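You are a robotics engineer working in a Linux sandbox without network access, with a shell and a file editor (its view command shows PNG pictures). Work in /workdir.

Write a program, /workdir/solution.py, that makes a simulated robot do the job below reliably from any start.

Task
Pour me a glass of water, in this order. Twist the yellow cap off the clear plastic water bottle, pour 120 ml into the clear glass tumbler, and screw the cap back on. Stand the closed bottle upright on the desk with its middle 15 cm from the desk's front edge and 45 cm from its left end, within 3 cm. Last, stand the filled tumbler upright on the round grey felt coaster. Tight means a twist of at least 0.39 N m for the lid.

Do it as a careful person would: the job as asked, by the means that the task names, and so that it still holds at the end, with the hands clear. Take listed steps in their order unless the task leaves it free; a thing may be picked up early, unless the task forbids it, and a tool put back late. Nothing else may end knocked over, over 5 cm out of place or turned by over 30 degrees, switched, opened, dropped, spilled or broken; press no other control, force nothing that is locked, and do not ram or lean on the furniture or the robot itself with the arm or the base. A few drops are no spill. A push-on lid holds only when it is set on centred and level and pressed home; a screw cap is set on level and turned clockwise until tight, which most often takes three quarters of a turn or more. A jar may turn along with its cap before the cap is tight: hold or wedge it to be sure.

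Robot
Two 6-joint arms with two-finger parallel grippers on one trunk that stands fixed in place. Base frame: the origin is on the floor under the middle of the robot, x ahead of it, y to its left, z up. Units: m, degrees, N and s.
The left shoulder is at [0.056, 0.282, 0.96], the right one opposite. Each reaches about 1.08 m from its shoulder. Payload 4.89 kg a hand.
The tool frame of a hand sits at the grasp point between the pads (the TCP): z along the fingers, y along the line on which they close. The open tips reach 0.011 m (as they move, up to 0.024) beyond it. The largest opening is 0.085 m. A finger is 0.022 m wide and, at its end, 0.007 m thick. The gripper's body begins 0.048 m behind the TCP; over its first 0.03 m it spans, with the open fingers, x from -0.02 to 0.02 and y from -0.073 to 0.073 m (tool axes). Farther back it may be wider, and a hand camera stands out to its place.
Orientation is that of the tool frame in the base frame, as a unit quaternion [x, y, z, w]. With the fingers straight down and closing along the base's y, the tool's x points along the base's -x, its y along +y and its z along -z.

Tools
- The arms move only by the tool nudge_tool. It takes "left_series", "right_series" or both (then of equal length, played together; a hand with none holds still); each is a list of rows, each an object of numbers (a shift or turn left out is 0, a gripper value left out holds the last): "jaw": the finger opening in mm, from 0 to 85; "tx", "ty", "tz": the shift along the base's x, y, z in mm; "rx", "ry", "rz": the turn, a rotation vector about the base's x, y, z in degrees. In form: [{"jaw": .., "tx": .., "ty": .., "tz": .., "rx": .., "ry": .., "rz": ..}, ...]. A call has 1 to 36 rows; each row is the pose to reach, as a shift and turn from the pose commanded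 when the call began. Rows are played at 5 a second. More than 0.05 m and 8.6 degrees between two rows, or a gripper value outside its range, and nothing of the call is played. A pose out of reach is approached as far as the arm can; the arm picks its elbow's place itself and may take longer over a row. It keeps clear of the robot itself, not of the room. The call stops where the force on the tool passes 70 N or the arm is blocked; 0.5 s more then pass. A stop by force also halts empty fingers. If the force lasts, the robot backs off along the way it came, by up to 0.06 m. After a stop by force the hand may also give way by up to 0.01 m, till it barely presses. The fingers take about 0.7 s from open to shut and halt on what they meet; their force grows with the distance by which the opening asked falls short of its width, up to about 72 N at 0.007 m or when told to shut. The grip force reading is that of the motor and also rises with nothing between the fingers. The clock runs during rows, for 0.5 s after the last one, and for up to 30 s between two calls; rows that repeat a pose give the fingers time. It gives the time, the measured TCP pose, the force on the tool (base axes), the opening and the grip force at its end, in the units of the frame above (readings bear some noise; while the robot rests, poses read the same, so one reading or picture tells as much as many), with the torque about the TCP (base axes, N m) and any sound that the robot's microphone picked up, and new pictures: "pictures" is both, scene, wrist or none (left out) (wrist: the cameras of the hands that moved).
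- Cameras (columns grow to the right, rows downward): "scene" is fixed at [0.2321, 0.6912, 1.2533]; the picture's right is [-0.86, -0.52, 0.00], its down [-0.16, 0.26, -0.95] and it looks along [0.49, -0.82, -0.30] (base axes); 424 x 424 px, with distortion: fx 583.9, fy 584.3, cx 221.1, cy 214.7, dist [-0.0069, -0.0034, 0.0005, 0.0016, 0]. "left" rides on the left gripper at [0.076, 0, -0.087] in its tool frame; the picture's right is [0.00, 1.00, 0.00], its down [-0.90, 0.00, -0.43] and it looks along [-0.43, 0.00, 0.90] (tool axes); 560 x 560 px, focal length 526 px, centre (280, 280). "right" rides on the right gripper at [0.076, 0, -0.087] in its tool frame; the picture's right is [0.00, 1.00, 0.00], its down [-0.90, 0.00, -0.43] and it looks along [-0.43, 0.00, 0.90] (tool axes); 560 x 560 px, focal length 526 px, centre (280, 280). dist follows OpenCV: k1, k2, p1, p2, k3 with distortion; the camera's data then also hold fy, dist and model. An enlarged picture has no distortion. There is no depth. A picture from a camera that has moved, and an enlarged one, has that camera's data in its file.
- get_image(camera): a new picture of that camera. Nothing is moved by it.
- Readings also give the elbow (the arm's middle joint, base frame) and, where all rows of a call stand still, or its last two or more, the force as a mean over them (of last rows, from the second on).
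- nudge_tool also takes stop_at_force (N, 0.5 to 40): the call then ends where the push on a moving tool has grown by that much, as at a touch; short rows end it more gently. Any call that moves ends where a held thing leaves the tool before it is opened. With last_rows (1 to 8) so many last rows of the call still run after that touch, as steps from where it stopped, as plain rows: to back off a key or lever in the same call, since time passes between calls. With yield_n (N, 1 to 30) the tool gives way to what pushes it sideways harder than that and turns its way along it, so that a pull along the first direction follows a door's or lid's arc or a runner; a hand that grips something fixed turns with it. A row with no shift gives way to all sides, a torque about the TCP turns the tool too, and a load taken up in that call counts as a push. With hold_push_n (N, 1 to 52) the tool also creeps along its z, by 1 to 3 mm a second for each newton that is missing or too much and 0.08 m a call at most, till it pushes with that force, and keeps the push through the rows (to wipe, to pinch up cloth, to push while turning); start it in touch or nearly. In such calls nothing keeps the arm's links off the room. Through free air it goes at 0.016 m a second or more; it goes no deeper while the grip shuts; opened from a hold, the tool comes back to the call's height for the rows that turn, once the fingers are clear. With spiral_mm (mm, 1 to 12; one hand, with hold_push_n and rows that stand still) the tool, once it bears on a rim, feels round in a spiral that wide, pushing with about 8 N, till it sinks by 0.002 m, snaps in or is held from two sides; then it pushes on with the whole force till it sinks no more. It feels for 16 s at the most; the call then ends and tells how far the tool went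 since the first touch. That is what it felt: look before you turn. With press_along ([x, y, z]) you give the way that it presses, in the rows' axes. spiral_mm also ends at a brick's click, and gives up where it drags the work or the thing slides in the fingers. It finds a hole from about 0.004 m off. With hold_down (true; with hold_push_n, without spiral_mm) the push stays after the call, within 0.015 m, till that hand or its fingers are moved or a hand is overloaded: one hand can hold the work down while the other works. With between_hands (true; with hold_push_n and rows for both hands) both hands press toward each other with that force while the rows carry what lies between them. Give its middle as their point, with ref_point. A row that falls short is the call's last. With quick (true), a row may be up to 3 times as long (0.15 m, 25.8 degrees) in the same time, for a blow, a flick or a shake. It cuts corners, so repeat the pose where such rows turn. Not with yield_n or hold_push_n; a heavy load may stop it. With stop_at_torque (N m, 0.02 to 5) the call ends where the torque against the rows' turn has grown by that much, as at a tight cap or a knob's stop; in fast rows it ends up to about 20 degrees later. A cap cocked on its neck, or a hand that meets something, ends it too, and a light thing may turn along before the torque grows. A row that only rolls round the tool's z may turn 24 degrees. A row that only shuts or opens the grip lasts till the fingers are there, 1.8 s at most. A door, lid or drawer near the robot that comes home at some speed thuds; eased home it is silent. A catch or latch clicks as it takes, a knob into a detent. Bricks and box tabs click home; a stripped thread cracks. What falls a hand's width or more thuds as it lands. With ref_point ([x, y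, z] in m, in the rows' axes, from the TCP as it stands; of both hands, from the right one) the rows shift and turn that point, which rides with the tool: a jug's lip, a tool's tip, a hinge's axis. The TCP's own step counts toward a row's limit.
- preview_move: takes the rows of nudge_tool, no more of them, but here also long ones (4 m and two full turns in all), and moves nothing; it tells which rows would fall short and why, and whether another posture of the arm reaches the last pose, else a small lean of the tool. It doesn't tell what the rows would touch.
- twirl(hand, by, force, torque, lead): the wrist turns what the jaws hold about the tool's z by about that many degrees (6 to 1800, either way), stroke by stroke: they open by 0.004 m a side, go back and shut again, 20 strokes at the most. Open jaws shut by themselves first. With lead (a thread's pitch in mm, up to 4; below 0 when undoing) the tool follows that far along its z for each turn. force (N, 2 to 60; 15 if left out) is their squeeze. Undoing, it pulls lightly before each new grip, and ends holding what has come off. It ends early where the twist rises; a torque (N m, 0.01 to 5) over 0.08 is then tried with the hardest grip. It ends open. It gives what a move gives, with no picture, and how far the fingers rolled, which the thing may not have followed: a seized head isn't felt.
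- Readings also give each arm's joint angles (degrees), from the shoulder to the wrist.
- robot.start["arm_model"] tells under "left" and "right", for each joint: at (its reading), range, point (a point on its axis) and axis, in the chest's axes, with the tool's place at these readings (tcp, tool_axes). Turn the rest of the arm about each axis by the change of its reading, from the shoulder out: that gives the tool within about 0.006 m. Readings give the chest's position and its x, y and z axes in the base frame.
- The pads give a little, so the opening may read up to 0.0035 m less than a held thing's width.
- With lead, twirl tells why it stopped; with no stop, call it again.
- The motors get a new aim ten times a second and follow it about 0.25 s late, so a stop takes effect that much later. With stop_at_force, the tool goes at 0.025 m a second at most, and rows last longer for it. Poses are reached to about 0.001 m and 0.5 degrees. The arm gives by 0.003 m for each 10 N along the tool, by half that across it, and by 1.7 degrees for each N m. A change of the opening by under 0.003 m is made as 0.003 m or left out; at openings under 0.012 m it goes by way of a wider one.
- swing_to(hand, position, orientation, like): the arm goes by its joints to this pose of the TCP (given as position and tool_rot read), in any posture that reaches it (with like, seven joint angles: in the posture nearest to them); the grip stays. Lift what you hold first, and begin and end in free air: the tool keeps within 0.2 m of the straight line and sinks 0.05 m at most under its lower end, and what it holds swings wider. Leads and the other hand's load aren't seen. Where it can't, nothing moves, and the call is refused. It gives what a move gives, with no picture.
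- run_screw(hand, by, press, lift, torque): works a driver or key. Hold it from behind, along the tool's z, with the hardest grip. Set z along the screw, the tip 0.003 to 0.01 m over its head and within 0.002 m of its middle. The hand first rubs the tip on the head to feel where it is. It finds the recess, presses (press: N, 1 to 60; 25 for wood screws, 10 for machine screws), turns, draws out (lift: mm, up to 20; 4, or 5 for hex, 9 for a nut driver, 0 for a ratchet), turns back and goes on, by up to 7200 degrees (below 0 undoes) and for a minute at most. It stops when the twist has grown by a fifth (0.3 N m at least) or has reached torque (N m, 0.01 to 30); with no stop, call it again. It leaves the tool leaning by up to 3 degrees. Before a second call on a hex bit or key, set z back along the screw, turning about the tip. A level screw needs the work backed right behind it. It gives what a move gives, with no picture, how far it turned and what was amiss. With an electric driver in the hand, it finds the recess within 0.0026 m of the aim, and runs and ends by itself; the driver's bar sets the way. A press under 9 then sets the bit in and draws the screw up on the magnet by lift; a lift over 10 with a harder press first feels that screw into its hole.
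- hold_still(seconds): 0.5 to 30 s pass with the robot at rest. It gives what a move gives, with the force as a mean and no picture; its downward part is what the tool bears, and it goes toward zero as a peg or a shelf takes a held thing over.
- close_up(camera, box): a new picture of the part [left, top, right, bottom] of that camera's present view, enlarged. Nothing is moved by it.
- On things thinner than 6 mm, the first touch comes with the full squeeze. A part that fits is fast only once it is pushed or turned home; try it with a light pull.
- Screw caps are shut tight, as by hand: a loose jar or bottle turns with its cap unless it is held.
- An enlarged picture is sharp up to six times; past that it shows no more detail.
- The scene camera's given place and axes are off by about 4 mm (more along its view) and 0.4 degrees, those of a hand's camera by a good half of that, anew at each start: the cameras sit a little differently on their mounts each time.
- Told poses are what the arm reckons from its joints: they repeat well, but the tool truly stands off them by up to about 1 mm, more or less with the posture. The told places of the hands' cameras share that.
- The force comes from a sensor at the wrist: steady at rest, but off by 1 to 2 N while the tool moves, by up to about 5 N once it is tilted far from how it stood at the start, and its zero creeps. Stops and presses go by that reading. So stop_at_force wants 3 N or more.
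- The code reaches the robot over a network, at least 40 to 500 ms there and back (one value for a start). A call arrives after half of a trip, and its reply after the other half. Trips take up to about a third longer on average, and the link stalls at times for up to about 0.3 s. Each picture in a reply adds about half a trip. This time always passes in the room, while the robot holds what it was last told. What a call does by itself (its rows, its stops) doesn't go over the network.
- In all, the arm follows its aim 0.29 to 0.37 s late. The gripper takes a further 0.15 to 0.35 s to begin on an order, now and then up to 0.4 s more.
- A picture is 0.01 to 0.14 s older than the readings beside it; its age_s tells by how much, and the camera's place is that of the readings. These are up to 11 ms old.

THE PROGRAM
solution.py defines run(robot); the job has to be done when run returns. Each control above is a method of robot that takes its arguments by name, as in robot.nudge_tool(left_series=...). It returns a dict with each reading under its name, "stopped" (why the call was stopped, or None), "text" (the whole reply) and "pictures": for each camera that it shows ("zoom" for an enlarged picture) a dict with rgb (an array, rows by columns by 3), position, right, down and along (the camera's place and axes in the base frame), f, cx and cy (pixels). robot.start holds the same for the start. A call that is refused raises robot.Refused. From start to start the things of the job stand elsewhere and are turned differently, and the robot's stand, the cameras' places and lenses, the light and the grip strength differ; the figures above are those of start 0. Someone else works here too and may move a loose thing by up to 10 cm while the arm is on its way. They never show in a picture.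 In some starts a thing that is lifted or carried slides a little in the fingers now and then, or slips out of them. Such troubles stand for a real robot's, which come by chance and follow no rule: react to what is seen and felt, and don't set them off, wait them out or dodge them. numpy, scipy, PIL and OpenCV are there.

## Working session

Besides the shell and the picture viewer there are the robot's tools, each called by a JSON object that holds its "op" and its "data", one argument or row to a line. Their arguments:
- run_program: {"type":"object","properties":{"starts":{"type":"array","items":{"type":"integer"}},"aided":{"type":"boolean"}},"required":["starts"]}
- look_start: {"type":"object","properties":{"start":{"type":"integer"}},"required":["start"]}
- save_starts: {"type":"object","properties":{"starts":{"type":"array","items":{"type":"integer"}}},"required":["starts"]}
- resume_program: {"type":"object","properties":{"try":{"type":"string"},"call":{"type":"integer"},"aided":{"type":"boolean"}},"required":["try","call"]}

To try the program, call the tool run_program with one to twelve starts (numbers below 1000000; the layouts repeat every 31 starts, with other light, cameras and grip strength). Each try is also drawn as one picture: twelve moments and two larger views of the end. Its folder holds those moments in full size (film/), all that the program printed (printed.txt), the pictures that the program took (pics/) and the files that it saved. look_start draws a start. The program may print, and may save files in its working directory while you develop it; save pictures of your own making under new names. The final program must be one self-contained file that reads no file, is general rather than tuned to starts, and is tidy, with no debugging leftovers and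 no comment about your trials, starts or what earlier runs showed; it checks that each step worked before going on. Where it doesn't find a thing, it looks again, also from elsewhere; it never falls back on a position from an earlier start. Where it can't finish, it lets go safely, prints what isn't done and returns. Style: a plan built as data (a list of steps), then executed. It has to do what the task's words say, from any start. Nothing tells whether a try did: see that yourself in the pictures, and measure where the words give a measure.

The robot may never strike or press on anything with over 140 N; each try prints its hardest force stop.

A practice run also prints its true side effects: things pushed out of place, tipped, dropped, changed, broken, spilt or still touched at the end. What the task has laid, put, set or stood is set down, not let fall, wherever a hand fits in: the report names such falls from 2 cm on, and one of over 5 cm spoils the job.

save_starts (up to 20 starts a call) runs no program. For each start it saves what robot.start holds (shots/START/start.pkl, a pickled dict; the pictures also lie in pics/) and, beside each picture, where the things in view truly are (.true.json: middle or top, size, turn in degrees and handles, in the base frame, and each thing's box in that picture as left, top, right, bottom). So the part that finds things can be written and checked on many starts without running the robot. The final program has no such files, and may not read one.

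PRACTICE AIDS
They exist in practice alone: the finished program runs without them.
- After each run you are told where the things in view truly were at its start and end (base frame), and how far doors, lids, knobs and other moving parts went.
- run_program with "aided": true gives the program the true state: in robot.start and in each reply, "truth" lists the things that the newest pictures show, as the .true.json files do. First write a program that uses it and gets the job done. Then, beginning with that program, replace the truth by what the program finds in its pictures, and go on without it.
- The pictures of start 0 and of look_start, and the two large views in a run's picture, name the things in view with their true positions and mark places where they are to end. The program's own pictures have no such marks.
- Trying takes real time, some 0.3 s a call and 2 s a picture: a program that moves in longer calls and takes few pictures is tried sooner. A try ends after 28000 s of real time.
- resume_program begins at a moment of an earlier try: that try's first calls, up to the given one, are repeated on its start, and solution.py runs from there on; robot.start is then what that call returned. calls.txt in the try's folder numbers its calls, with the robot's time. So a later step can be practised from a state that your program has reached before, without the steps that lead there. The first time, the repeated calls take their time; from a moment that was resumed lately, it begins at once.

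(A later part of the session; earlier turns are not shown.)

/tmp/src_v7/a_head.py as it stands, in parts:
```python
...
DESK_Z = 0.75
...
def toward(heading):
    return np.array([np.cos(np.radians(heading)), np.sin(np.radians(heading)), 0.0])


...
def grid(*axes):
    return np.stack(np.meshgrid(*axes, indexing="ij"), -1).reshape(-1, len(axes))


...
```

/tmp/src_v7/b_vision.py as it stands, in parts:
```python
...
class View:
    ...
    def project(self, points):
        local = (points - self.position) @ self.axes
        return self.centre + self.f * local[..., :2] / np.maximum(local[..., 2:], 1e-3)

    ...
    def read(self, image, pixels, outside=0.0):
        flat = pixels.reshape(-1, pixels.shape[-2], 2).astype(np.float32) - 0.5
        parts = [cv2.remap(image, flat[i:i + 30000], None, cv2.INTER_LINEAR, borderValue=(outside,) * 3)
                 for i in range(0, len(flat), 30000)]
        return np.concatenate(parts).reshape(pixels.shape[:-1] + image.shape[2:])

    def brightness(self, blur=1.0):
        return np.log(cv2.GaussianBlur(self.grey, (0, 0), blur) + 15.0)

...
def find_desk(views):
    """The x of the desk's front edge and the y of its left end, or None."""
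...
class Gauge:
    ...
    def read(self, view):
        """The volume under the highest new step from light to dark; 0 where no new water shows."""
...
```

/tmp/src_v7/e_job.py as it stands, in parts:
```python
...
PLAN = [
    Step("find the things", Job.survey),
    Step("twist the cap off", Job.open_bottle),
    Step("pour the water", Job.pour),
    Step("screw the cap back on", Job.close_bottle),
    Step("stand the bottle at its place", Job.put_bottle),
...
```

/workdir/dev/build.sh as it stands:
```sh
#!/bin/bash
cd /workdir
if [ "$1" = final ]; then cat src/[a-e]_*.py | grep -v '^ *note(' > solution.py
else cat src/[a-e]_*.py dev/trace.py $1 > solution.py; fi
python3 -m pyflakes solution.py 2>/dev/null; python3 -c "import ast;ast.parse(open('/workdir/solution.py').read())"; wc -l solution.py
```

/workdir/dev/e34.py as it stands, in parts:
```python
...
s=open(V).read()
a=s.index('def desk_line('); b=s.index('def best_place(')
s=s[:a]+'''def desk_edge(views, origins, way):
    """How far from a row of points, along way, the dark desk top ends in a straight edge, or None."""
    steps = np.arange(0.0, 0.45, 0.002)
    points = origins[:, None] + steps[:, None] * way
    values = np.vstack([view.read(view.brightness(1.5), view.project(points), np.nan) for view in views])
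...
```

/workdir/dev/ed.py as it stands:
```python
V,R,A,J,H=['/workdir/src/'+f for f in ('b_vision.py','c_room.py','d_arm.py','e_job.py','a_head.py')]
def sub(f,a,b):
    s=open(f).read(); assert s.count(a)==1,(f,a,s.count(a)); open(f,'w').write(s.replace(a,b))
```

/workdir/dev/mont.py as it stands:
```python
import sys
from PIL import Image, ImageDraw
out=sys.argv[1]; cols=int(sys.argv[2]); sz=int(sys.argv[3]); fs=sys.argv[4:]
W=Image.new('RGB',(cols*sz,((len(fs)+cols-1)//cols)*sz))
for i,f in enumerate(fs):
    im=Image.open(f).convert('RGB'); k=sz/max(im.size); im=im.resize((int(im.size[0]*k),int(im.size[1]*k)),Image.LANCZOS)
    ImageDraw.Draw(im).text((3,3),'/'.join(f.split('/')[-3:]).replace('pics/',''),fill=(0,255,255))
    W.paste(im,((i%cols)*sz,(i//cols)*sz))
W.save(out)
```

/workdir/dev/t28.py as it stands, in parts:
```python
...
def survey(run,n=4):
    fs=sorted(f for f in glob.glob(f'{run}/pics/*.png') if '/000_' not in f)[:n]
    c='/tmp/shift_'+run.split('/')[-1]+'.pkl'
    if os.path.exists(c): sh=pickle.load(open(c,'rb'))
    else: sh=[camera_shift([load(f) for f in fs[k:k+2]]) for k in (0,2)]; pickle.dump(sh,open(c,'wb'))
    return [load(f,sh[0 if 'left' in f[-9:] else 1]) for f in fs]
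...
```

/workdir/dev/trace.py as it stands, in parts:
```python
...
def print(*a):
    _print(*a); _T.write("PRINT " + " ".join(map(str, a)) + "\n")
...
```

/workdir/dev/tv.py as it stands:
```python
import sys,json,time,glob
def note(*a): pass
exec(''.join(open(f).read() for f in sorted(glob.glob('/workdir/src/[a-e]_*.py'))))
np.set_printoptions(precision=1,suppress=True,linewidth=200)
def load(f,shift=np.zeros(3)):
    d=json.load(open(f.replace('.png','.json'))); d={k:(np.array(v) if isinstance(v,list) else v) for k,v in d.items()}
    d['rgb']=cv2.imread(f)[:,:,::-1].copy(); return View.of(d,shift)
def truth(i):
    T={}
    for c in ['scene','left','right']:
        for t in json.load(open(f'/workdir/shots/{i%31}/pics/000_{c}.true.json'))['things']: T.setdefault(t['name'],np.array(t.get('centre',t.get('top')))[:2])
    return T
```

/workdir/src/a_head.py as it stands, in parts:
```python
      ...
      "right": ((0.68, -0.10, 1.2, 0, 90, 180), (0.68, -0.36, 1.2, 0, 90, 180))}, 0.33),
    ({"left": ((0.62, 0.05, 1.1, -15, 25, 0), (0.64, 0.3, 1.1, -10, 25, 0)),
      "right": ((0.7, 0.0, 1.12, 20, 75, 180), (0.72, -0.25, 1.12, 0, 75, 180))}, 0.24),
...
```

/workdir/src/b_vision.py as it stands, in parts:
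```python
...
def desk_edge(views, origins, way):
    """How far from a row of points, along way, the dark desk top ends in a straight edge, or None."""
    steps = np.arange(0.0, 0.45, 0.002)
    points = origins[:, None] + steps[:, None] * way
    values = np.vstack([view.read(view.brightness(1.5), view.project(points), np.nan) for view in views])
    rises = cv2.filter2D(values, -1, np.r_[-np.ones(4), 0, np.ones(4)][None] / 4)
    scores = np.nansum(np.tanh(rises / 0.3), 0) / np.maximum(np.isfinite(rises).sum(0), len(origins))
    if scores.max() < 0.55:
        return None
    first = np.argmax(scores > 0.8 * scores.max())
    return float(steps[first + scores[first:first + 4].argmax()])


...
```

{"op": "run_program", "data": {
  "starts": [300,301,302,303,304,305,306,307,308,309,310,311]
}}

```text
start 300: the program ran to its end; ended at 320 s after 212 calls; force stops 0; side effects: none; picture: runs/024_start300/film.png
truly, at the start (base frame, m): water bottle middle [0.805, 0.132, 0.856], turned 55.0 degrees; tumbler middle [0.945, -0.163, 0.796], turned -110.0 degrees; grey felt coaster middle [0.786, -0.195, 0.752], turned -132.0 degrees; lid middle [0.805, 0.132, 0.96], turned 55.0 degrees
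truly, at the end (base frame, m): water bottle middle [0.831, 0.051, 0.856], turned 50.0 degrees; tumbler middle [0.785, -0.194, 0.801], turned -109.0 degrees; grey felt coaster middle [0.786, -0.195, 0.752], turned -132.0 degrees
truly, parts that move: remote timer button slides from 0 (shut) to 2 (open) mm: -0 at the start, -0 to -0 on the way, -0 at the end; remote sleep button slides from 0 (shut) to 2 (open) mm: -0 at the start, -0 to -0 on the way, -0 at the end; remote swing button slides from 0 (shut) to 2 (open) mm: -0 at the start, -0 to -0 on the way, -0 at the end; control key slides from 0 (shut) to 4 (open) mm: -0 at the start, -0 to -0 on the way, -0 at the end; remote fan button slides from 0 (shut) to 2 (open) mm: -0 at the start, -0 to -0 on the way, -0 at the end; menu key slides from 0 (shut) to 4 (open) mm: -0 at the start, -0 to -0 on the way, -0 at the end; remote minus button slides from 0 (shut) to 2 (open) mm: -0 at the start, -0 to -0 on the way, -0 at the end; remote battery cover slides from 0 (shut) to 50 (open) mm: 0 at the start, 0 to 0 on the way, 0 at the end
The tumbler holds 118 ml.
Done.

start 301: the program ran to its end; ended at 378 s after 227 calls; force stops 0; side effects: none; picture: runs/024_start301/film.png
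truly, at the start (base frame, m): water bottle middle [0.673, 0.186, 0.856], turned 172.0 degrees; tumbler middle [0.88, -0.093, 0.796], turned -56.0 degrees; grey felt coaster middle [0.71, -0.081, 0.752], turned 166.0 degrees; lid middle [0.673, 0.186, 0.96], turned 171.0 degrees
truly, at the end (base frame, m): water bottle middle [0.786, 0.048, 0.856], turned 168.0 degrees; tumbler middle [0.712, -0.08, 0.801], turned -49.0 degrees; desk front strip top [0.76, -0.6, 0.75], turned -90.0 degrees; grey felt coaster middle [0.71, -0.081, 0.752], turned 165.0 degrees; lid middle [0.786, 0.048, 0.96], turned -119.0 degrees
truly, parts that move: remote timer button slides from 0 (shut) to 2 (open) mm: -0 at the start, -0 to -0 on the way, -0 at the end; remote sleep button slides from 0 (shut) to 2 (open) mm: -0 at the start, -0 to -0 on the way, -0 at the end; remote swing button slides from 0 (shut) to 2 (open) mm: -0 at the start, -0 to -0 on the way, -0 at the end; remote battery cover slides from 0 (shut) to 50 (open) mm: 0 at the start, 0 to 0 on the way, 0 at the end; remote fan button slides from 0 (shut) to 2 (open) mm: -0 at the start, -0 to -0 on the way, -0 at the end; remote minus button slides from 0 (shut) to 2 (open) mm: -0 at the start, -0 to -0 on the way, -0 at the end; remote plus button slides from 0 (shut) to 2 (open) mm: -0 at the start, -0 to -0 on the way, -0 at the end; remote mode button slides from 0 (shut) to 2 (open) mm: -0 at the start, -0 to -0 on the way, -0 at the end
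The tumbler holds 117 ml.
Done.

start 302: the program ran to its end; ended at 325 s after 214 calls; force stops 0; side effects: none; picture: runs/024_start302/film.png
truly, at the start (base frame, m): water bottle middle [0.835, 0.352, 0.856], turned 170.0 degrees; tumbler middle [0.869, 0.037, 0.796], turned -179.0 degrees; desk front strip top [0.76, -0.55, 0.75], turned -90.0 degrees; grey felt coaster middle [0.85, -0.149, 0.752], turned 58.0 degrees; lid middle [0.835, 0.352, 0.96], turned 170.0 degrees
truly, at the end (base frame, m): water bottle middle [0.781, 0.1, 0.856], turned 146.0 degrees; tumbler middle [0.851, -0.148, 0.801], turned 170.0 degrees; desk front strip top [0.76, -0.55, 0.75], turned -90.0 degrees; grey felt coaster middle [0.85, -0.149, 0.752], turned 58.0 degrees; lid middle [0.781, 0.1, 0.96], turned -139.0 degrees
truly, parts that move: remote timer button slides from 0 (shut) to 2 (open) mm: -0 at the start, -0 to -0 on the way, -0 at the end; remote sleep button slides from 0 (shut) to 2 (open) mm: -0 at the start, -0 to -0 on the way, -0 at the end; remote battery cover slides from 0 (shut) to 50 (open) mm: 0 at the start, 0 to 0 on the way, 0 at the end; control key slides from 0 (shut) to 4 (open) mm: -0 at the start, -0 to -0 on the way, -0 at the end; menu key slides from 0 (shut) to 4 (open) mm: -0 at the start, -0 to -0 on the way, -0 at the end; shift key slides from 0 (shut) to 4 (open) mm: -0 at the start, -0 to -0 on the way, -0 at the end; caps lock key slides from 0 (shut) to 4 (open) mm: -0 at the start, -0 to -0 on the way, -0 at the end; alt key slides from 0 (shut) to 4 (open) mm: -0 at the start, -0 to -0 on the way, -0 at the end
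The tumbler holds 117 ml.
Done.

start 303: the program ran to its end; ended at 350 s after 238 calls; force stops 0; side effects: none; picture: runs/024_start303/film.png
truly, at the start (base frame, m): water bottle middle [0.725, 0.148, 0.856], turned 49.0 degrees; tumbler middle [0.946, 0.218, 0.796], turned -77.0 degrees; grey felt coaster middle [0.735, -0.217, 0.752], turned 50.0 degrees; lid middle [0.725, 0.148, 0.96], turned 49.0 degrees
truly, at the end (base frame, m): water bottle middle [0.831, 0.099, 0.856], turned 51.0 degrees; tumbler middle [0.735, -0.217, 0.801], turned -93.0 degrees; desk front strip top [0.81, -0.55, 0.75], turned -90.0 degrees; grey felt coaster middle [0.735, -0.217, 0.752], turned 50.0 degrees; lid middle [0.831, 0.099, 0.96], turned 118.0 degrees
truly, parts that move: remote battery cover slides from 0 (shut) to 50 (open) mm: 0 at the start, 0 to 0 on the way, 0 at the end; remote sleep button slides from 0 (shut) to 2 (open) mm: -0 at the start, -0 to -0 on the way, -0 at the end; remote timer button slides from 0 (shut) to 2 (open) mm: -0 at the start, -0 to -0 on the way, -0 at the end; remote fan button slides from 0 (shut) to 2 (open) mm: -0 at the start, -0 to -0 on the way, -0 at the end; remote swing button slides from 0 (shut) to 2 (open) mm: -0 at the start, -0 to -0 on the way, -0 at the end; remote plus button slides from 0 (shut) to 2 (open) mm: -0 at the start, -0 to -0 on the way, -0 at the end; remote minus button slides from 0 (shut) to 2 (open) mm: -0 at the start, -0 to -0 on the way, -0 at the end; remote mode button slides from 0 (shut) to 2 (open) mm: -0 at the start, -0 to -0 on the way, -0 at the end
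The tumbler holds 117 ml.
Done.

start 304: the program ran to its end; ended at 346 s after 230 calls; force stops 0; side effects: none; picture: runs/024_start304/film.png
truly, at the start (base frame, m): water bottle middle [0.839, 0.124, 0.856], turned -88.0 degrees; tumbler middle [0.864, -0.005, 0.796], turned -19.0 degrees; grey felt coaster middle [0.75, -0.259, 0.752], turned -106.0 degrees; lid middle [0.839, 0.124, 0.96], turned -88.0 degrees
truly, at the end (base frame, m): water bottle middle [0.831, 0.099, 0.856], turned -90.0 degrees; tumbler middle [0.752, -0.261, 0.801], turned -35.0 degrees; grey felt coaster middle [0.75, -0.259, 0.752], turned -106.0 degrees; lid middle [0.831, 0.099, 0.96], turned -14.0 degrees
truly, parts that move: remote battery cover slides from 0 (shut) to 50 (open) mm: 0 at the start, 0 to 0 on the way, 0 at the end; remote timer button slides from 0 (shut) to 2 (open) mm: -0 at the start, -0 to -0 on the way, -0 at the end; remote sleep button slides from 0 (shut) to 2 (open) mm: -0 at the start, -0 to -0 on the way, -0 at the end; remote swing button slides from 0 (shut) to 2 (open) mm: -0 at the start, -0 to -0 on the way, -0 at the end; remote fan button slides from 0 (shut) to 2 (open) mm: -0 at the start, -0 to -0 on the way, -0 at the end; remote minus button slides from 0 (shut) to 2 (open) mm: -0 at the start, -0 to -0 on the way, -0 at the end; remote plus button slides from 0 (shut) to 2 (open) mm: -0 at the start, -0 to -0 on the way, -0 at the end; remote mode button slides from 0 (shut) to 2 (open) mm: -0 at the start, -0 to -0 on the way, -0 at the end
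The tumbler holds 123 ml.
Done.

start 305: the program ran to its end; ended at 306 s after 223 calls; force stops 0; side effects: none; picture: runs/024_start305/film.png
truly, at the start (base frame, m): water bottle middle [0.924, 0.234, 0.856], turned -156.0 degrees; tumbler middle [0.874, 0.018, 0.796], turned 90.0 degrees; desk front strip top [0.76, -0.6, 0.75], turned -90.0 degrees; grey felt coaster middle [0.756, -0.183, 0.752], turned 3.0 degrees; lid middle [0.924, 0.234, 0.96], turned -156.0 degrees
truly, at the end (base frame, m): water bottle middle [0.78, 0.051, 0.856], turned -169.0 degrees; tumbler middle [0.756, -0.183, 0.801], turned 80.0 degrees; desk front strip top [0.76, -0.6, 0.75], turned -90.0 degrees; grey felt coaster middle [0.756, -0.183, 0.752], turned 3.0 degrees; lid middle [0.78, 0.051, 0.96], turned -95.0 degrees
truly, parts that move: control key slides from 0 (shut) to 4 (open) mm: -0 at the start, -0 to -0 on the way, -0 at the end; shift key slides from 0 (shut) to 4 (open) mm: -0 at the start, -0 to -0 on the way, -0 at the end; menu key slides from 0 (shut) to 4 (open) mm: -0 at the start, -0 to -0 on the way, -0 at the end; caps lock key slides from 0 (shut) to 4 (open) mm: -0 at the start, -0 to -0 on the way, -0 at the end; alt key slides from 0 (shut) to 4 (open) mm: -0 at the start, -0 to -0 on the way, -0 at the end; tab key slides from 0 (shut) to 4 (open) mm: -0 at the start, -0 to -0 on the way, -0 at the end; remote timer button slides from 0 (shut) to 2 (open) mm: -0 at the start, -0 to -0 on the way, -0 at the end; remote battery cover slides from 0 (shut) to 50 (open) mm: 0 at the start, 0 to 0 on the way, 0 at the end
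The tumbler holds 120 ml.
Done.

start 306: the program ran to its end; ended at 333 s after 230 calls; force stops 0; side effects: none; picture: runs/024_start306/film.png
truly, at the start (base frame, m): water bottle middle [0.915, 0.338, 0.856], turned 27.0 degrees; tumbler middle [0.965, -0.178, 0.796], turned 91.0 degrees; grey felt coaster middle [0.807, -0.3, 0.752], turned 144.0 degrees; lid middle [0.915, 0.338, 0.96], turned 27.0 degrees
truly, at the end (base frame, m): water bottle middle [0.882, 0.045, 0.856], turned 9.0 degrees; tumbler middle [0.81, -0.301, 0.801], turned 85.0 degrees; grey felt coaster middle [0.807, -0.3, 0.752], turned 144.0 degrees
truly, parts that move: remote timer button slides from 0 (shut) to 2 (open) mm: -0 at the start, -0 to -0 on the way, -0 at the end; remote battery cover slides from 0 (shut) to 50 (open) mm: 0 at the start, 0 to 0 on the way, 0 at the end; remote sleep button slides from 0 (shut) to 2 (open) mm: -0 at the start, -0 to -0 on the way, -0 at the end; remote swing button slides from 0 (shut) to 2 (open) mm: -0 at the start, -0 to -0 on the way, -0 at the end; control key slides from 0 (shut) to 4 (open) mm: -0 at the start, -0 to -0 on the way, -0 at the end; remote fan button slides from 0 (shut) to 2 (open) mm: -0 at the start, -0 to -0 on the way, -0 at the end; menu key slides from 0 (shut) to 4 (open) mm: -0 at the start, -0 to -0 on the way, -0 at the end; remote minus button slides from 0 (shut) to 2 (open) mm: -0 at the start, -0 to -0 on the way, -0 at the end
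The tumbler holds 118 ml.
Done.

start 307: the program ran to its end; ended at 288 s after 217 calls; force stops 0; side effects: none; picture: runs/024_start307/film.png
truly, at the start (base frame, m): water bottle middle [0.899, 0.253, 0.856], turned -87.0 degrees; tumbler middle [0.898, -0.097, 0.796], turned -101.0 degrees; grey felt coaster middle [0.805, -0.317, 0.752], turned 20.0 degrees
truly, at the end (base frame, m): water bottle middle [0.829, 0.0, 0.856], turned -104.0 degrees; tumbler middle [0.806, -0.316, 0.801], turned -133.0 degrees; grey felt coaster middle [0.805, -0.317, 0.752], turned 20.0 degrees
truly, parts that move: remote sleep button slides from 0 (shut) to 2 (open) mm: -0 at the start, -0 to -0 on the way, -0 at the end; remote timer button slides from 0 (shut) to 2 (open) mm: -0 at the start, -0 to -0 on the way, -0 at the end; remote fan button slides from 0 (shut) to 2 (open) mm: -0 at the start, -0 to -0 on the way, -0 at the end; remote swing button slides from 0 (shut) to 2 (open) mm: -0 at the start, -0 to -0 on the way, -0 at the end; remote minus button slides from 0 (shut) to 2 (open) mm: -0 at the start, -0 to -0 on the way, -0 at the end; remote mode button slides from 0 (shut) to 2 (open) mm: -0 at the start, -0 to -0 on the way, -0 at the end; remote power button slides from 0 (shut) to 2 (open) mm: -0 at the start, -0 to -0 on the way, -0 at the end; remote battery cover slides from 0 (shut) to 50 (open) mm: 0 at the start, 0 to 0 on the way, 0 at the end
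The tumbler holds 119 ml.
Done.

start 308: the program ran to its end; ended at 308 s after 210 calls; force stops 0; side effects: none; picture: runs/024_start308/film.png
truly, at the start (base frame, m): water bottle middle [0.861, 0.002, 0.856], turned -23.0 degrees; tumbler middle [0.884, -0.246, 0.796], turned 94.0 degrees; desk front strip top [0.81, -0.6, 0.75], turned -90.0 degrees; grey felt coaster middle [0.864, -0.111, 0.752], turned -6.0 degrees
truly, at the end (base frame, m): water bottle middle [0.828, 0.05, 0.856], turned -21.0 degrees; tumbler middle [0.863, -0.111, 0.801], turned 104.0 degrees; grey felt coaster middle [0.864, -0.111, 0.752], turned -6.0 degrees
truly, parts that move: remote battery cover slides from 0 (shut) to 50 (open) mm: 0 at the start, 0 to 0 on the way, 0 at the end; remote sleep button slides from 0 (shut) to 2 (open) mm: -0 at the start, -0 to -0 on the way, -0 at the end; remote timer button slides from 0 (shut) to 2 (open) mm: -0 at the start, -0 to -0 on the way, -0 at the end; remote fan button slides from 0 (shut) to 2 (open) mm: -0 at the start, -0 to -0 on the way, -0 at the end; remote swing button slides from 0 (shut) to 2 (open) mm: -0 at the start, -0 to -0 on the way, -0 at the end; remote plus button slides from 0 (shut) to 2 (open) mm: -0 at the start, -0 to -0 on the way, -0 at the end; remote minus button slides from 0 (shut) to 2 (open) mm: -0 at the start, -0 to -0 on the way, -0 at the end; control key slides from 0 (shut) to 4 (open) mm: -0 at the start, -0 to -0 on the way, -0 at the end
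The tumbler holds 117 ml.
Done.

start 309: the program ran to its end; ended at 150 s after 100 calls; force stops 0; side effects: none; picture: runs/024_start309/film.png
truly, at the start (base frame, m): water bottle middle [0.784, 0.045, 0.856], turned 151.0 degrees; tumbler middle [1.007, -0.028, 0.796], turned 176.0 degrees; grey felt coaster middle [0.867, -0.321, 0.752], turned 143.0 degrees; lid middle [0.784, 0.045, 0.96], turned 151.0 degrees
truly, at the end (base frame, m): water bottle middle [0.784, 0.045, 0.856], turned 151.0 degrees; tumbler middle [1.007, -0.028, 0.796], turned 176.0 degrees; grey felt coaster middle [0.867, -0.321, 0.752], turned 143.0 degrees; lid middle [0.784, 0.045, 0.96], turned 151.0 degrees
Could not find the things: the desk, the bottle, the coaster or the tumbler was not found.
Could not find the things: the desk, the bottle, the coaster or the tumbler was not found.
Could not find the things: the desk, the bottle, the coaster or the tumbler was not found.
Could not find the things: the desk, the bottle, the coaster or the tumbler was not found.
Not done: find the things; twist the cap off; pour the water; screw the cap back on; stand the bottle at its place; stand the tumbler on the coaster; see that all stands as asked.

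start 310: the program ran to its end; ended at 364 s after 224 calls; force stops 0; side effects: none; picture: runs/024_start310/film.png
truly, at the start (base frame, m): water bottle middle [0.716, 0.21, 0.856], turned -105.0 degrees; tumbler middle [0.838, -0.045, 0.796], turned 95.0 degrees; desk front strip top [0.81, -0.55, 0.75], turned -90.0 degrees; grey felt coaster middle [0.885, -0.181, 0.752], turned 83.0 degrees; lid middle [0.716, 0.21, 0.96], turned -105.0 degrees
truly, at the end (base frame, m): water bottle middle [0.831, 0.1, 0.856], turned -109.0 degrees; tumbler middle [0.886, -0.18, 0.801], turned 86.0 degrees; desk front strip top [0.81, -0.55, 0.75], turned -90.0 degrees; grey felt coaster middle [0.885, -0.181, 0.752], turned 83.0 degrees; lid middle [0.831, 0.1, 0.96], turned -34.0 degrees
truly, parts that move: remote battery cover slides from 0 (shut) to 50 (open) mm: 0 at the start, 0 to 0 on the way, 0 at the end; remote sleep button slides from 0 (shut) to 2 (open) mm: -0 at the start, -0 to -0 on the way, -0 at the end; remote timer button slides from 0 (shut) to 2 (open) mm: -0 at the start, -0 to -0 on the way, -0 at the end; control key slides from 0 (shut) to 4 (open) mm: -0 at the start, -0 to -0 on the way, -0 at the end; menu key slides from 0 (shut) to 4 (open) mm: -0 at the start, -0 to -0 on the way, -0 at the end; alt key slides from 0 (shut) to 4 (open) mm: -0 at the start, -0 to -0 on the way, -0 at the end; shift key slides from 0 (shut) to 4 (open) mm: -0 at the start, -0 to -0 on the way, -0 at the end; remote swing button slides from 0 (shut) to 2 (open) mm: -0 at the start, -0 to -0 on the way, -0 at the end
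The tumbler holds 122 ml.
Done.

start 311: the program ran to its end; ended at 326 s after 211 calls; force stops 0; side effects: none; picture: runs/024_start311/film.png
truly, at the start (base frame, m): water bottle middle [0.867, 0.39, 0.856], turned -143.0 degrees; tumbler middle [0.826, -0.051, 0.796], turned 0.0 degrees; desk front strip top [0.81, -0.6, 0.75], turned -90.0 degrees; grey felt coaster middle [0.792, -0.345, 0.752], turned -142.0 degrees; lid middle [0.867, 0.39, 0.96], turned -143.0 degrees
truly, at the end (base frame, m): water bottle middle [0.828, 0.05, 0.856], turned -161.0 degrees; tumbler middle [0.792, -0.346, 0.801], turned -20.0 degrees; grey felt coaster middle [0.792, -0.345, 0.752], turned -142.0 degrees
truly, parts that move: remote battery cover slides from 0 (shut) to 50 (open) mm: 0 at the start, 0 to 0 on the way, 0 at the end; remote timer button slides from 0 (shut) to 2 (open) mm: -0 at the start, -0 to -0 on the way, -0 at the end; remote swing button slides from 0 (shut) to 2 (open) mm: -0 at the start, -0 to -0 on the way, -0 at the end; control key slides from 0 (shut) to 4 (open) mm: -0 at the start, -0 to -0 on the way, -0 at the end; shift key slides from 0 (shut) to 4 (open) mm: -0 at the start, -0 to -0 on the way, -0 at the end; caps lock key slides from 0 (shut) to 4 (open) mm: -0 at the start, -0 to -0 on the way, -0 at the end; space bar slides from 0 (shut) to 4 (open) mm: -0 at the start, -0 to -0 on the way, -0 at the end; remote minus button slides from 0 (shut) to 2 (open) mm: -0 at the start, -0 to -0 on the way, -0 at the end
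The tumbler holds 118 ml.
Done.
```

```bash
cd /workdir/dev; cat t27.py; ls ../runs/024_start309/pics/*.png | head -12; python3 mont.py /tmp/m.png 4 480 $(ls ../runs/024_start309/pics/*.png | grep -v /000_ | head -8)
```

```text
import tv
from tv import *
np.set_printoptions(precision=4,suppress=True)
tv.note=print
run=sys.argv[1]
fs=sorted(f for f in glob.glob(f'/workdir/runs/{run}/pics/*.png') if '/000_' not in f)[:8]
views=[]
for k in range(0,8,2):
    own=[load(f) for f in fs[k:k+2]]; sh=camera_shift(own); views+=[v.shifted(sh) for v in own]; print(fs[k][-14:],sh)
    if k in (2,6):
        e=find_desk(views); print('desk',e)
        if e:
            d=Desk(*e); b=find_bottle(views,d.area,True); print(b,find_coaster(views,d.area))
            if b is not None: print(find_glass(views,d.area,b,0,(0,0),0.24))
cv2.imwrite('/workdir/pics/m1.png',np.vstack([np.hstack([v.rgb for v in views[k:k+4]]) for k in (0,4)])[...,::-1])
../runs/024_start309/pics/000_left.png
../runs/024_start309/pics/000_right.png
../runs/024_start309/pics/000_scene.png
../runs/024_start309/pics/007_left.png
../runs/024_start309/pics/010_left.png
../runs/024_start309/pics/013_right.png
../runs/024_start309/pics/016_right.png
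../runs/024_start309/pics/020_left.png
../runs/024_start309/pics/022_left.png
../runs/024_start309/pics/026_right.png
../runs/024_start309/pics/028_right.png
../runs/024_start309/pics/038_left.png
```

View /tmp/m.png

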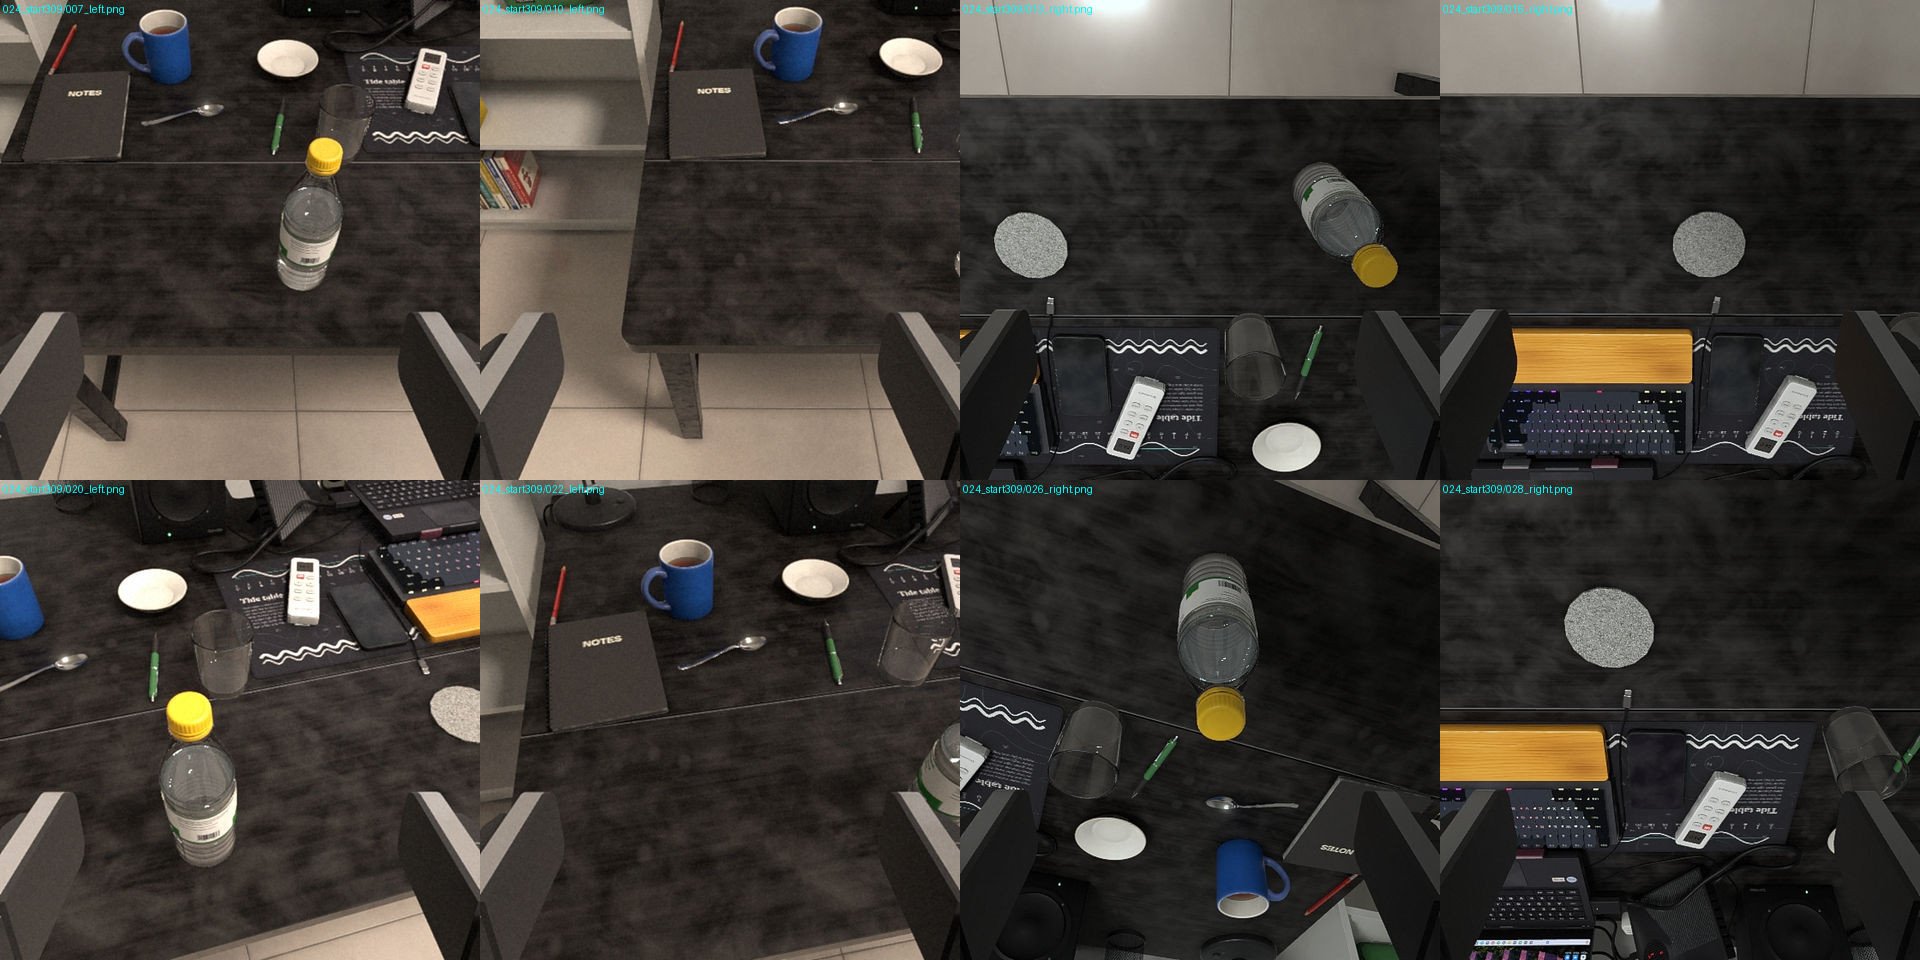

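```bash
cd /workdir/dev; python3 t27.py 024_start309; cat t30.py; ls -d ../runs/*_start{30,61,92,123}* 2>/dev/null
```

```text
s/007_left.png [ 0.0007 -0.0002  0.0021]
/013_right.png [-0.0005  0.0012  0.0029]
desk (0.683, 0.498)
[0.7853 0.0438] [ 0.865 -0.32 ]
glass [ 1.009 -0.03   0.75 ] 0.317909779633179
[ 1.009 -0.03 ]
s/020_left.png [ 0.0007 -0.0002  0.0021]
/026_right.png [-0.0005  0.0012  0.0029]
desk None
from t28 import *
def one(run):
    out=[]
    for n in (4,8) if run[-3:]=='201' else (4,):
        V=survey(run,n); e=find_desk(V); f=min((0.63,0.68,0.73),key=lambda x:abs(x-e[0])); l=min((0.45,0.5,0.55),key=lambda x:abs(x-e[1]))
        if n==8: print(e, find_desk(V[4:]), find_glass(V,Desk(*e).area,(0.79,0.3),0,(0,0),0.24))
    return (e[0]-f)*1000,(e[1]-l)*1000,f,l
if __name__=='__main__':
    runs=sorted(glob.glob('/workdir/runs/01[4-9]_start*'))
    with Pool(2) as P: O=np.array(P.map(one,runs))
    np.set_printoptions(precision=2,suppress=True)
    print(np.percentile(O,[0,5,25,50,75,95,100],axis=0))
    lay={}
    for r,o in zip(runs,O): lay.setdefault(int(r.split('start')[-1])%31,set()).add((o[2],o[3]))
    print([k for k,v in lay.items() if len(v)>1],len(lay))
../runs/007_start30
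../runs/015_start30
../runs/024_start300
../runs/024_start301
../runs/024_start302
../runs/024_start303
../runs/024_start304
../runs/024_start305
../runs/024_start306
../runs/024_start307
../runs/024_start308
../runs/024_start309
```

```bash
cd /workdir/dev; cat t28.py; cat > t32.py <<'E'
from t28 import *
np.set_printoptions(precision=2,suppress=True)
def sc(views, origins, way):
    steps = np.arange(0.0, 0.45, 0.002)
    points = origins[:, None] + steps[:, None] * way
    values = np.vstack([view.read(view.brightness(1.5), view.project(points), np.nan) for view in views])
    rises = cv2.filter2D(values, -1, np.r_[-np.ones(4), 0, np.ones(4)][None] / 4)
    scores = np.nansum(np.tanh(rises / 0.3), 0) / np.maximum(np.isfinite(rises).sum(0), len(origins))
    return f'{scores.max():.2f}@{steps[scores.argmax()]:.3f}'
for run in sys.argv[1:]:
    V=survey('/workdir/runs/'+run,8); f=find_desk(V[:4])[0]
    for name,o,w in (('front',grid([0.9], np.arange(-0.5, 0.4, 0.01), [DESK_Z]), toward(180)),('end',grid(f + np.arange(0.03, 0.22, 0.005), [0.25], [DESK_Z]), toward(90))):
        print(run,name,'r1',sc(V[:4],o,w),'all',sc(V,o,w),'each',[sc([v],o,w) for v in V])
E
python3 t32.py 024_start309 019_start201 020_start212 020_start213
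```

```text
from tv import *
import pickle,os
from multiprocessing import Pool
cv2.setNumThreads(1)
def survey(run,n=4):
    fs=sorted(f for f in glob.glob(f'{run}/pics/*.png') if '/000_' not in f)[:n]
    c='/tmp/shift_'+run.split('/')[-1]+'.pkl'
    if os.path.exists(c): sh=pickle.load(open(c,'rb'))
    else: sh=[camera_shift([load(f) for f in fs[k:k+2]]) for k in (0,2)]; pickle.dump(sh,open(c,'wb'))
    return [load(f,sh[0 if 'left' in f[-9:] else 1]) for f in fs]
def line(view,starts,way,span):
    steps = np.arange(0.0, span, 0.002); points = starts[:, None] + steps[:, None] * way; out=[]
    values = view.read(view.brightness(1.5), view.project(points), np.nan)
    for i, row in enumerate(values):
        seen = np.flatnonzero(np.isfinite(row))
        if len(seen) < 40: continue
        row = row[seen]; total = np.r_[0.0, np.cumsum(row)]; k = np.arange(10, len(row) - 10)
        rise = (total[k + 10] - 2 * total[k] + total[k - 10]) / 10
        beyond = (total[-1] - total[k]) / (len(row) - k) - total[k] / k
        best = np.argmax(np.minimum(rise, beyond)); out.append((steps[seen[k[best]]],min(rise[best], beyond[best])))
    return np.array(out).reshape(-1,2)
def one(run):
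    V=survey(run); e=find_desk(V); f=min((0.63,0.68,0.73),key=lambda x:abs(x-e[0])); l=min((0.45,0.5,0.55),key=lambda x:abs(x-e[1]))
    ys = np.arange(-0.5, 0.5, 0.01); xs = f + np.arange(0.03, 0.22, 0.005)
    A=[line(v,np.c_[0 * ys + 0.9, ys, 0 * ys + DESK_Z], np.array([-1.0, 0, 0]), 0.45) for v in V]
    B=[line(v,np.c_[xs, 0 * xs + 0.25, 0 * xs + DESK_Z], np.array([0, 1.0, 0]), 0.5) for v in V]
    def st(A,t):
        a=np.vstack(A); good=np.abs(a[:,0]-t)<0.008; s=a[:,1]>0.25; bad=a[s&~good,0]
        return (good&s).sum(),np.median(a[good,1]),(np.abs(bad[:,None]-bad)<0.006).sum(1).max() if len(bad) else 0
    return run[14:],(e[0]-f)*1000,(e[1]-l)*1000,*st(A,0.9-f+0.003),*st(B,l-0.25)
if __name__=='__main__':
    with Pool(2) as P: R=P.map(one,sorted(glob.glob('/workdir/runs/01[4-9]_start*')))
    np.set_printoptions(precision=2,suppress=True)
    O=np.array([r[1:] for r in R]); print(np.percentile(O,[0,5,50,95,100],axis=0))
    for r in R:
        if r[6]<25 or r[7]<0.4 or r[8]>8 or r[5]>20: print(r[0],np.array(r[1:]))
024_start309 front r1 0.70@0.220 all 0.71@0.220 each ['0.26@0.220', '0.15@0.228', '0.60@0.220', '0.46@0.222', '0.23@0.218', '0.12@0.216', '0.18@0.216', '0.09@0.164']
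024_start309 end r1 0.93@0.248 all 0.49@0.250 each ['0.24@0.162', '0.93@0.248', '0.00@0.000', '0.00@0.000', '0.00@0.000', '0.30@0.192', '0.09@0.064', '0.00@0.000']
019_start201 front r1 0.78@0.270 all 0.78@0.270 each ['0.34@0.270', '0.16@0.270', '0.57@0.272', '0.45@0.272', '0.10@0.116', '0.07@0.200', '0.10@0.202', '0.11@0.120']
019_start201 end r1 0.93@0.252 all 0.71@0.254 each ['0.41@0.054', '0.93@0.252', '0.00@0.000', '0.00@0.000', '0.00@0.000', '0.25@0.166', '0.24@0.080', '0.00@0.000']
020_start212 front r1 0.81@0.270 all 0.79@0.270 each ['0.36@0.270', '0.18@0.274', '0.57@0.270', '0.44@0.270', '0.09@0.098', '0.05@0.126', '0.09@0.104', '0.10@0.102']
020_start212 end r1 0.96@0.252 all 0.79@0.256 each ['0.26@0.066', '0.96@0.252', '0.00@0.000', '0.00@0.000', '0.00@0.000', '0.21@0.168', '0.09@0.006', '0.00@0.000']
020_start213 front r1 0.82@0.178 all 0.74@0.176 each ['0.44@0.180', '0.25@0.180', '0.62@0.174', '0.47@0.174', '0.34@0.168', '0.27@0.170', '0.35@0.170', '0.42@0.170']
020_start213 end r1 0.95@0.248 all 0.61@0.248 each ['0.41@0.062', '0.95@0.248', '0.00@0.000', '0.00@0.000', '0.03@0.002', '0.40@0.060', '0.35@0.060', '0.00@0.000']
```

```bash
cd /workdir/dev; python3 - <<'E'
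from ed import *
sub(V,'''    """How far from a row of points, along way, the dark desk top ends in a straight edge, or None."""
    steps = np.arange(0.0, 0.45, 0.002)
    points = origins[:, None] + steps[:, None] * way
    values = np.vstack([view.read(view.brightness(1.5), view.project(points), np.nan) for view in views])
    rises = cv2.filter2D(values, -1, np.r_[-np.ones(4), 0, np.ones(4)][None] / 4)
    scores = np.nansum(np.tanh(rises / 0.3), 0) / np.maximum(np.isfinite(rises).sum(0), len(origins))
    if scores.max() < 0.55:
''','''    """How far from a row of points, along way, the dark desk top ends in a straight edge, or None.

    Each piece of the edge counts as in the view that shows it best, since the fingers hide some."""
    steps = np.arange(0.0, 0.45, 0.002)
    points = origins[:, None] + steps[:, None] * way
    rises = [cv2.filter2D(view.read(view.brightness(1.5), view.project(points), np.nan), -1,
                          np.r_[-np.ones(4), 0, np.ones(4)][None] / 4) for view in views]
    scores = np.tanh(np.nan_to_num(rises).max(0) / 0.5).mean(0)
    note("edge", scores)
    if scores.max() < 0.55:
''')
sub(H,"(0.64, 0.3, 1.1, -10, 25, 0)","(0.58, 0.42, 1.1, -10, 25, 0)")
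E
cat > x_survey.py <<'E'

LOOKOUTS = ((LOOKOUTS[0][0], 0.95), LOOKOUTS[1])
PLAN[:] = PLAN[:1]
_note = note
def note(*a):
    if a[0] != "edge": _note(*a)
E
cat > t33.py <<'E'
import tv
from t28 import *
def one(a):
    run,n,first=a; S=[]
    tv.note=lambda k,*x: S.append(x[0]) if k=='edge' else None
    V=survey(run,n)[first:]; e=find_desk(V)
    if e is None: print(run,n,first,'NONE',[s.max() for s in S]); return [np.nan]*6
    f=min((0.63,0.68,0.73),key=lambda x:abs(x-e[0])); l=min((0.45,0.5,0.55),key=lambda x:abs(x-e[1]))
    k0,k1=round((0.9-f)/0.002),round((l-0.25)/0.002)
    return (e[0]-f)*1000,(e[1]-l)*1000,S[0].max(),S[0][:k0-8].max(),S[1].max(),S[1][:k1-8].max()
if __name__=='__main__':
    np.set_printoptions(precision=2,suppress=True)
    n,first=int(sys.argv[1]),int(sys.argv[2]); runs=[r for g in sys.argv[3:] for r in sorted(glob.glob('/workdir/runs/'+g))]
    with Pool(2) as P: O=np.array(P.map(one,[(r,n,first) for r in runs]))
    print(len(runs),'front err, end err, front score, earlier false, end score, earlier false'); print(np.nanpercentile(O,[0,5,50,95,100],axis=0))
E
python3 t33.py 4 0 '01[4-9]_start*' '020_*' '024_*'; python3 t33.py 8 0 024_start309 019_start201 '020_*'
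```

```text
79 front err, end err, front score, earlier false, end score, earlier false
[[-5.   -4.    0.76  0.13  0.77  0.14]
 [-1.2  -4.    0.78  0.15  0.78  0.15]
 [ 1.    0.    0.82  0.2   0.82  0.22]
 [ 3.    2.    0.91  0.24  0.85  0.37]
 [ 3.    4.    0.92  0.25  0.87  0.44]]
5 front err, end err, front score, earlier false, end score, earlier false
[[-1.   -2.    0.83  0.17  0.79  0.23]
 [-0.6  -2.    0.83  0.17  0.79  0.23]
 [ 1.    2.    0.89  0.23  0.81  0.39]
 [ 2.6   2.    0.9   0.26  0.85  0.4 ]
 [ 3.    2.    0.91  0.26  0.85  0.41]]
```

```bash
cd /workdir; dev/build.sh dev/x_survey.py
```

```text
1479 solution.py
```

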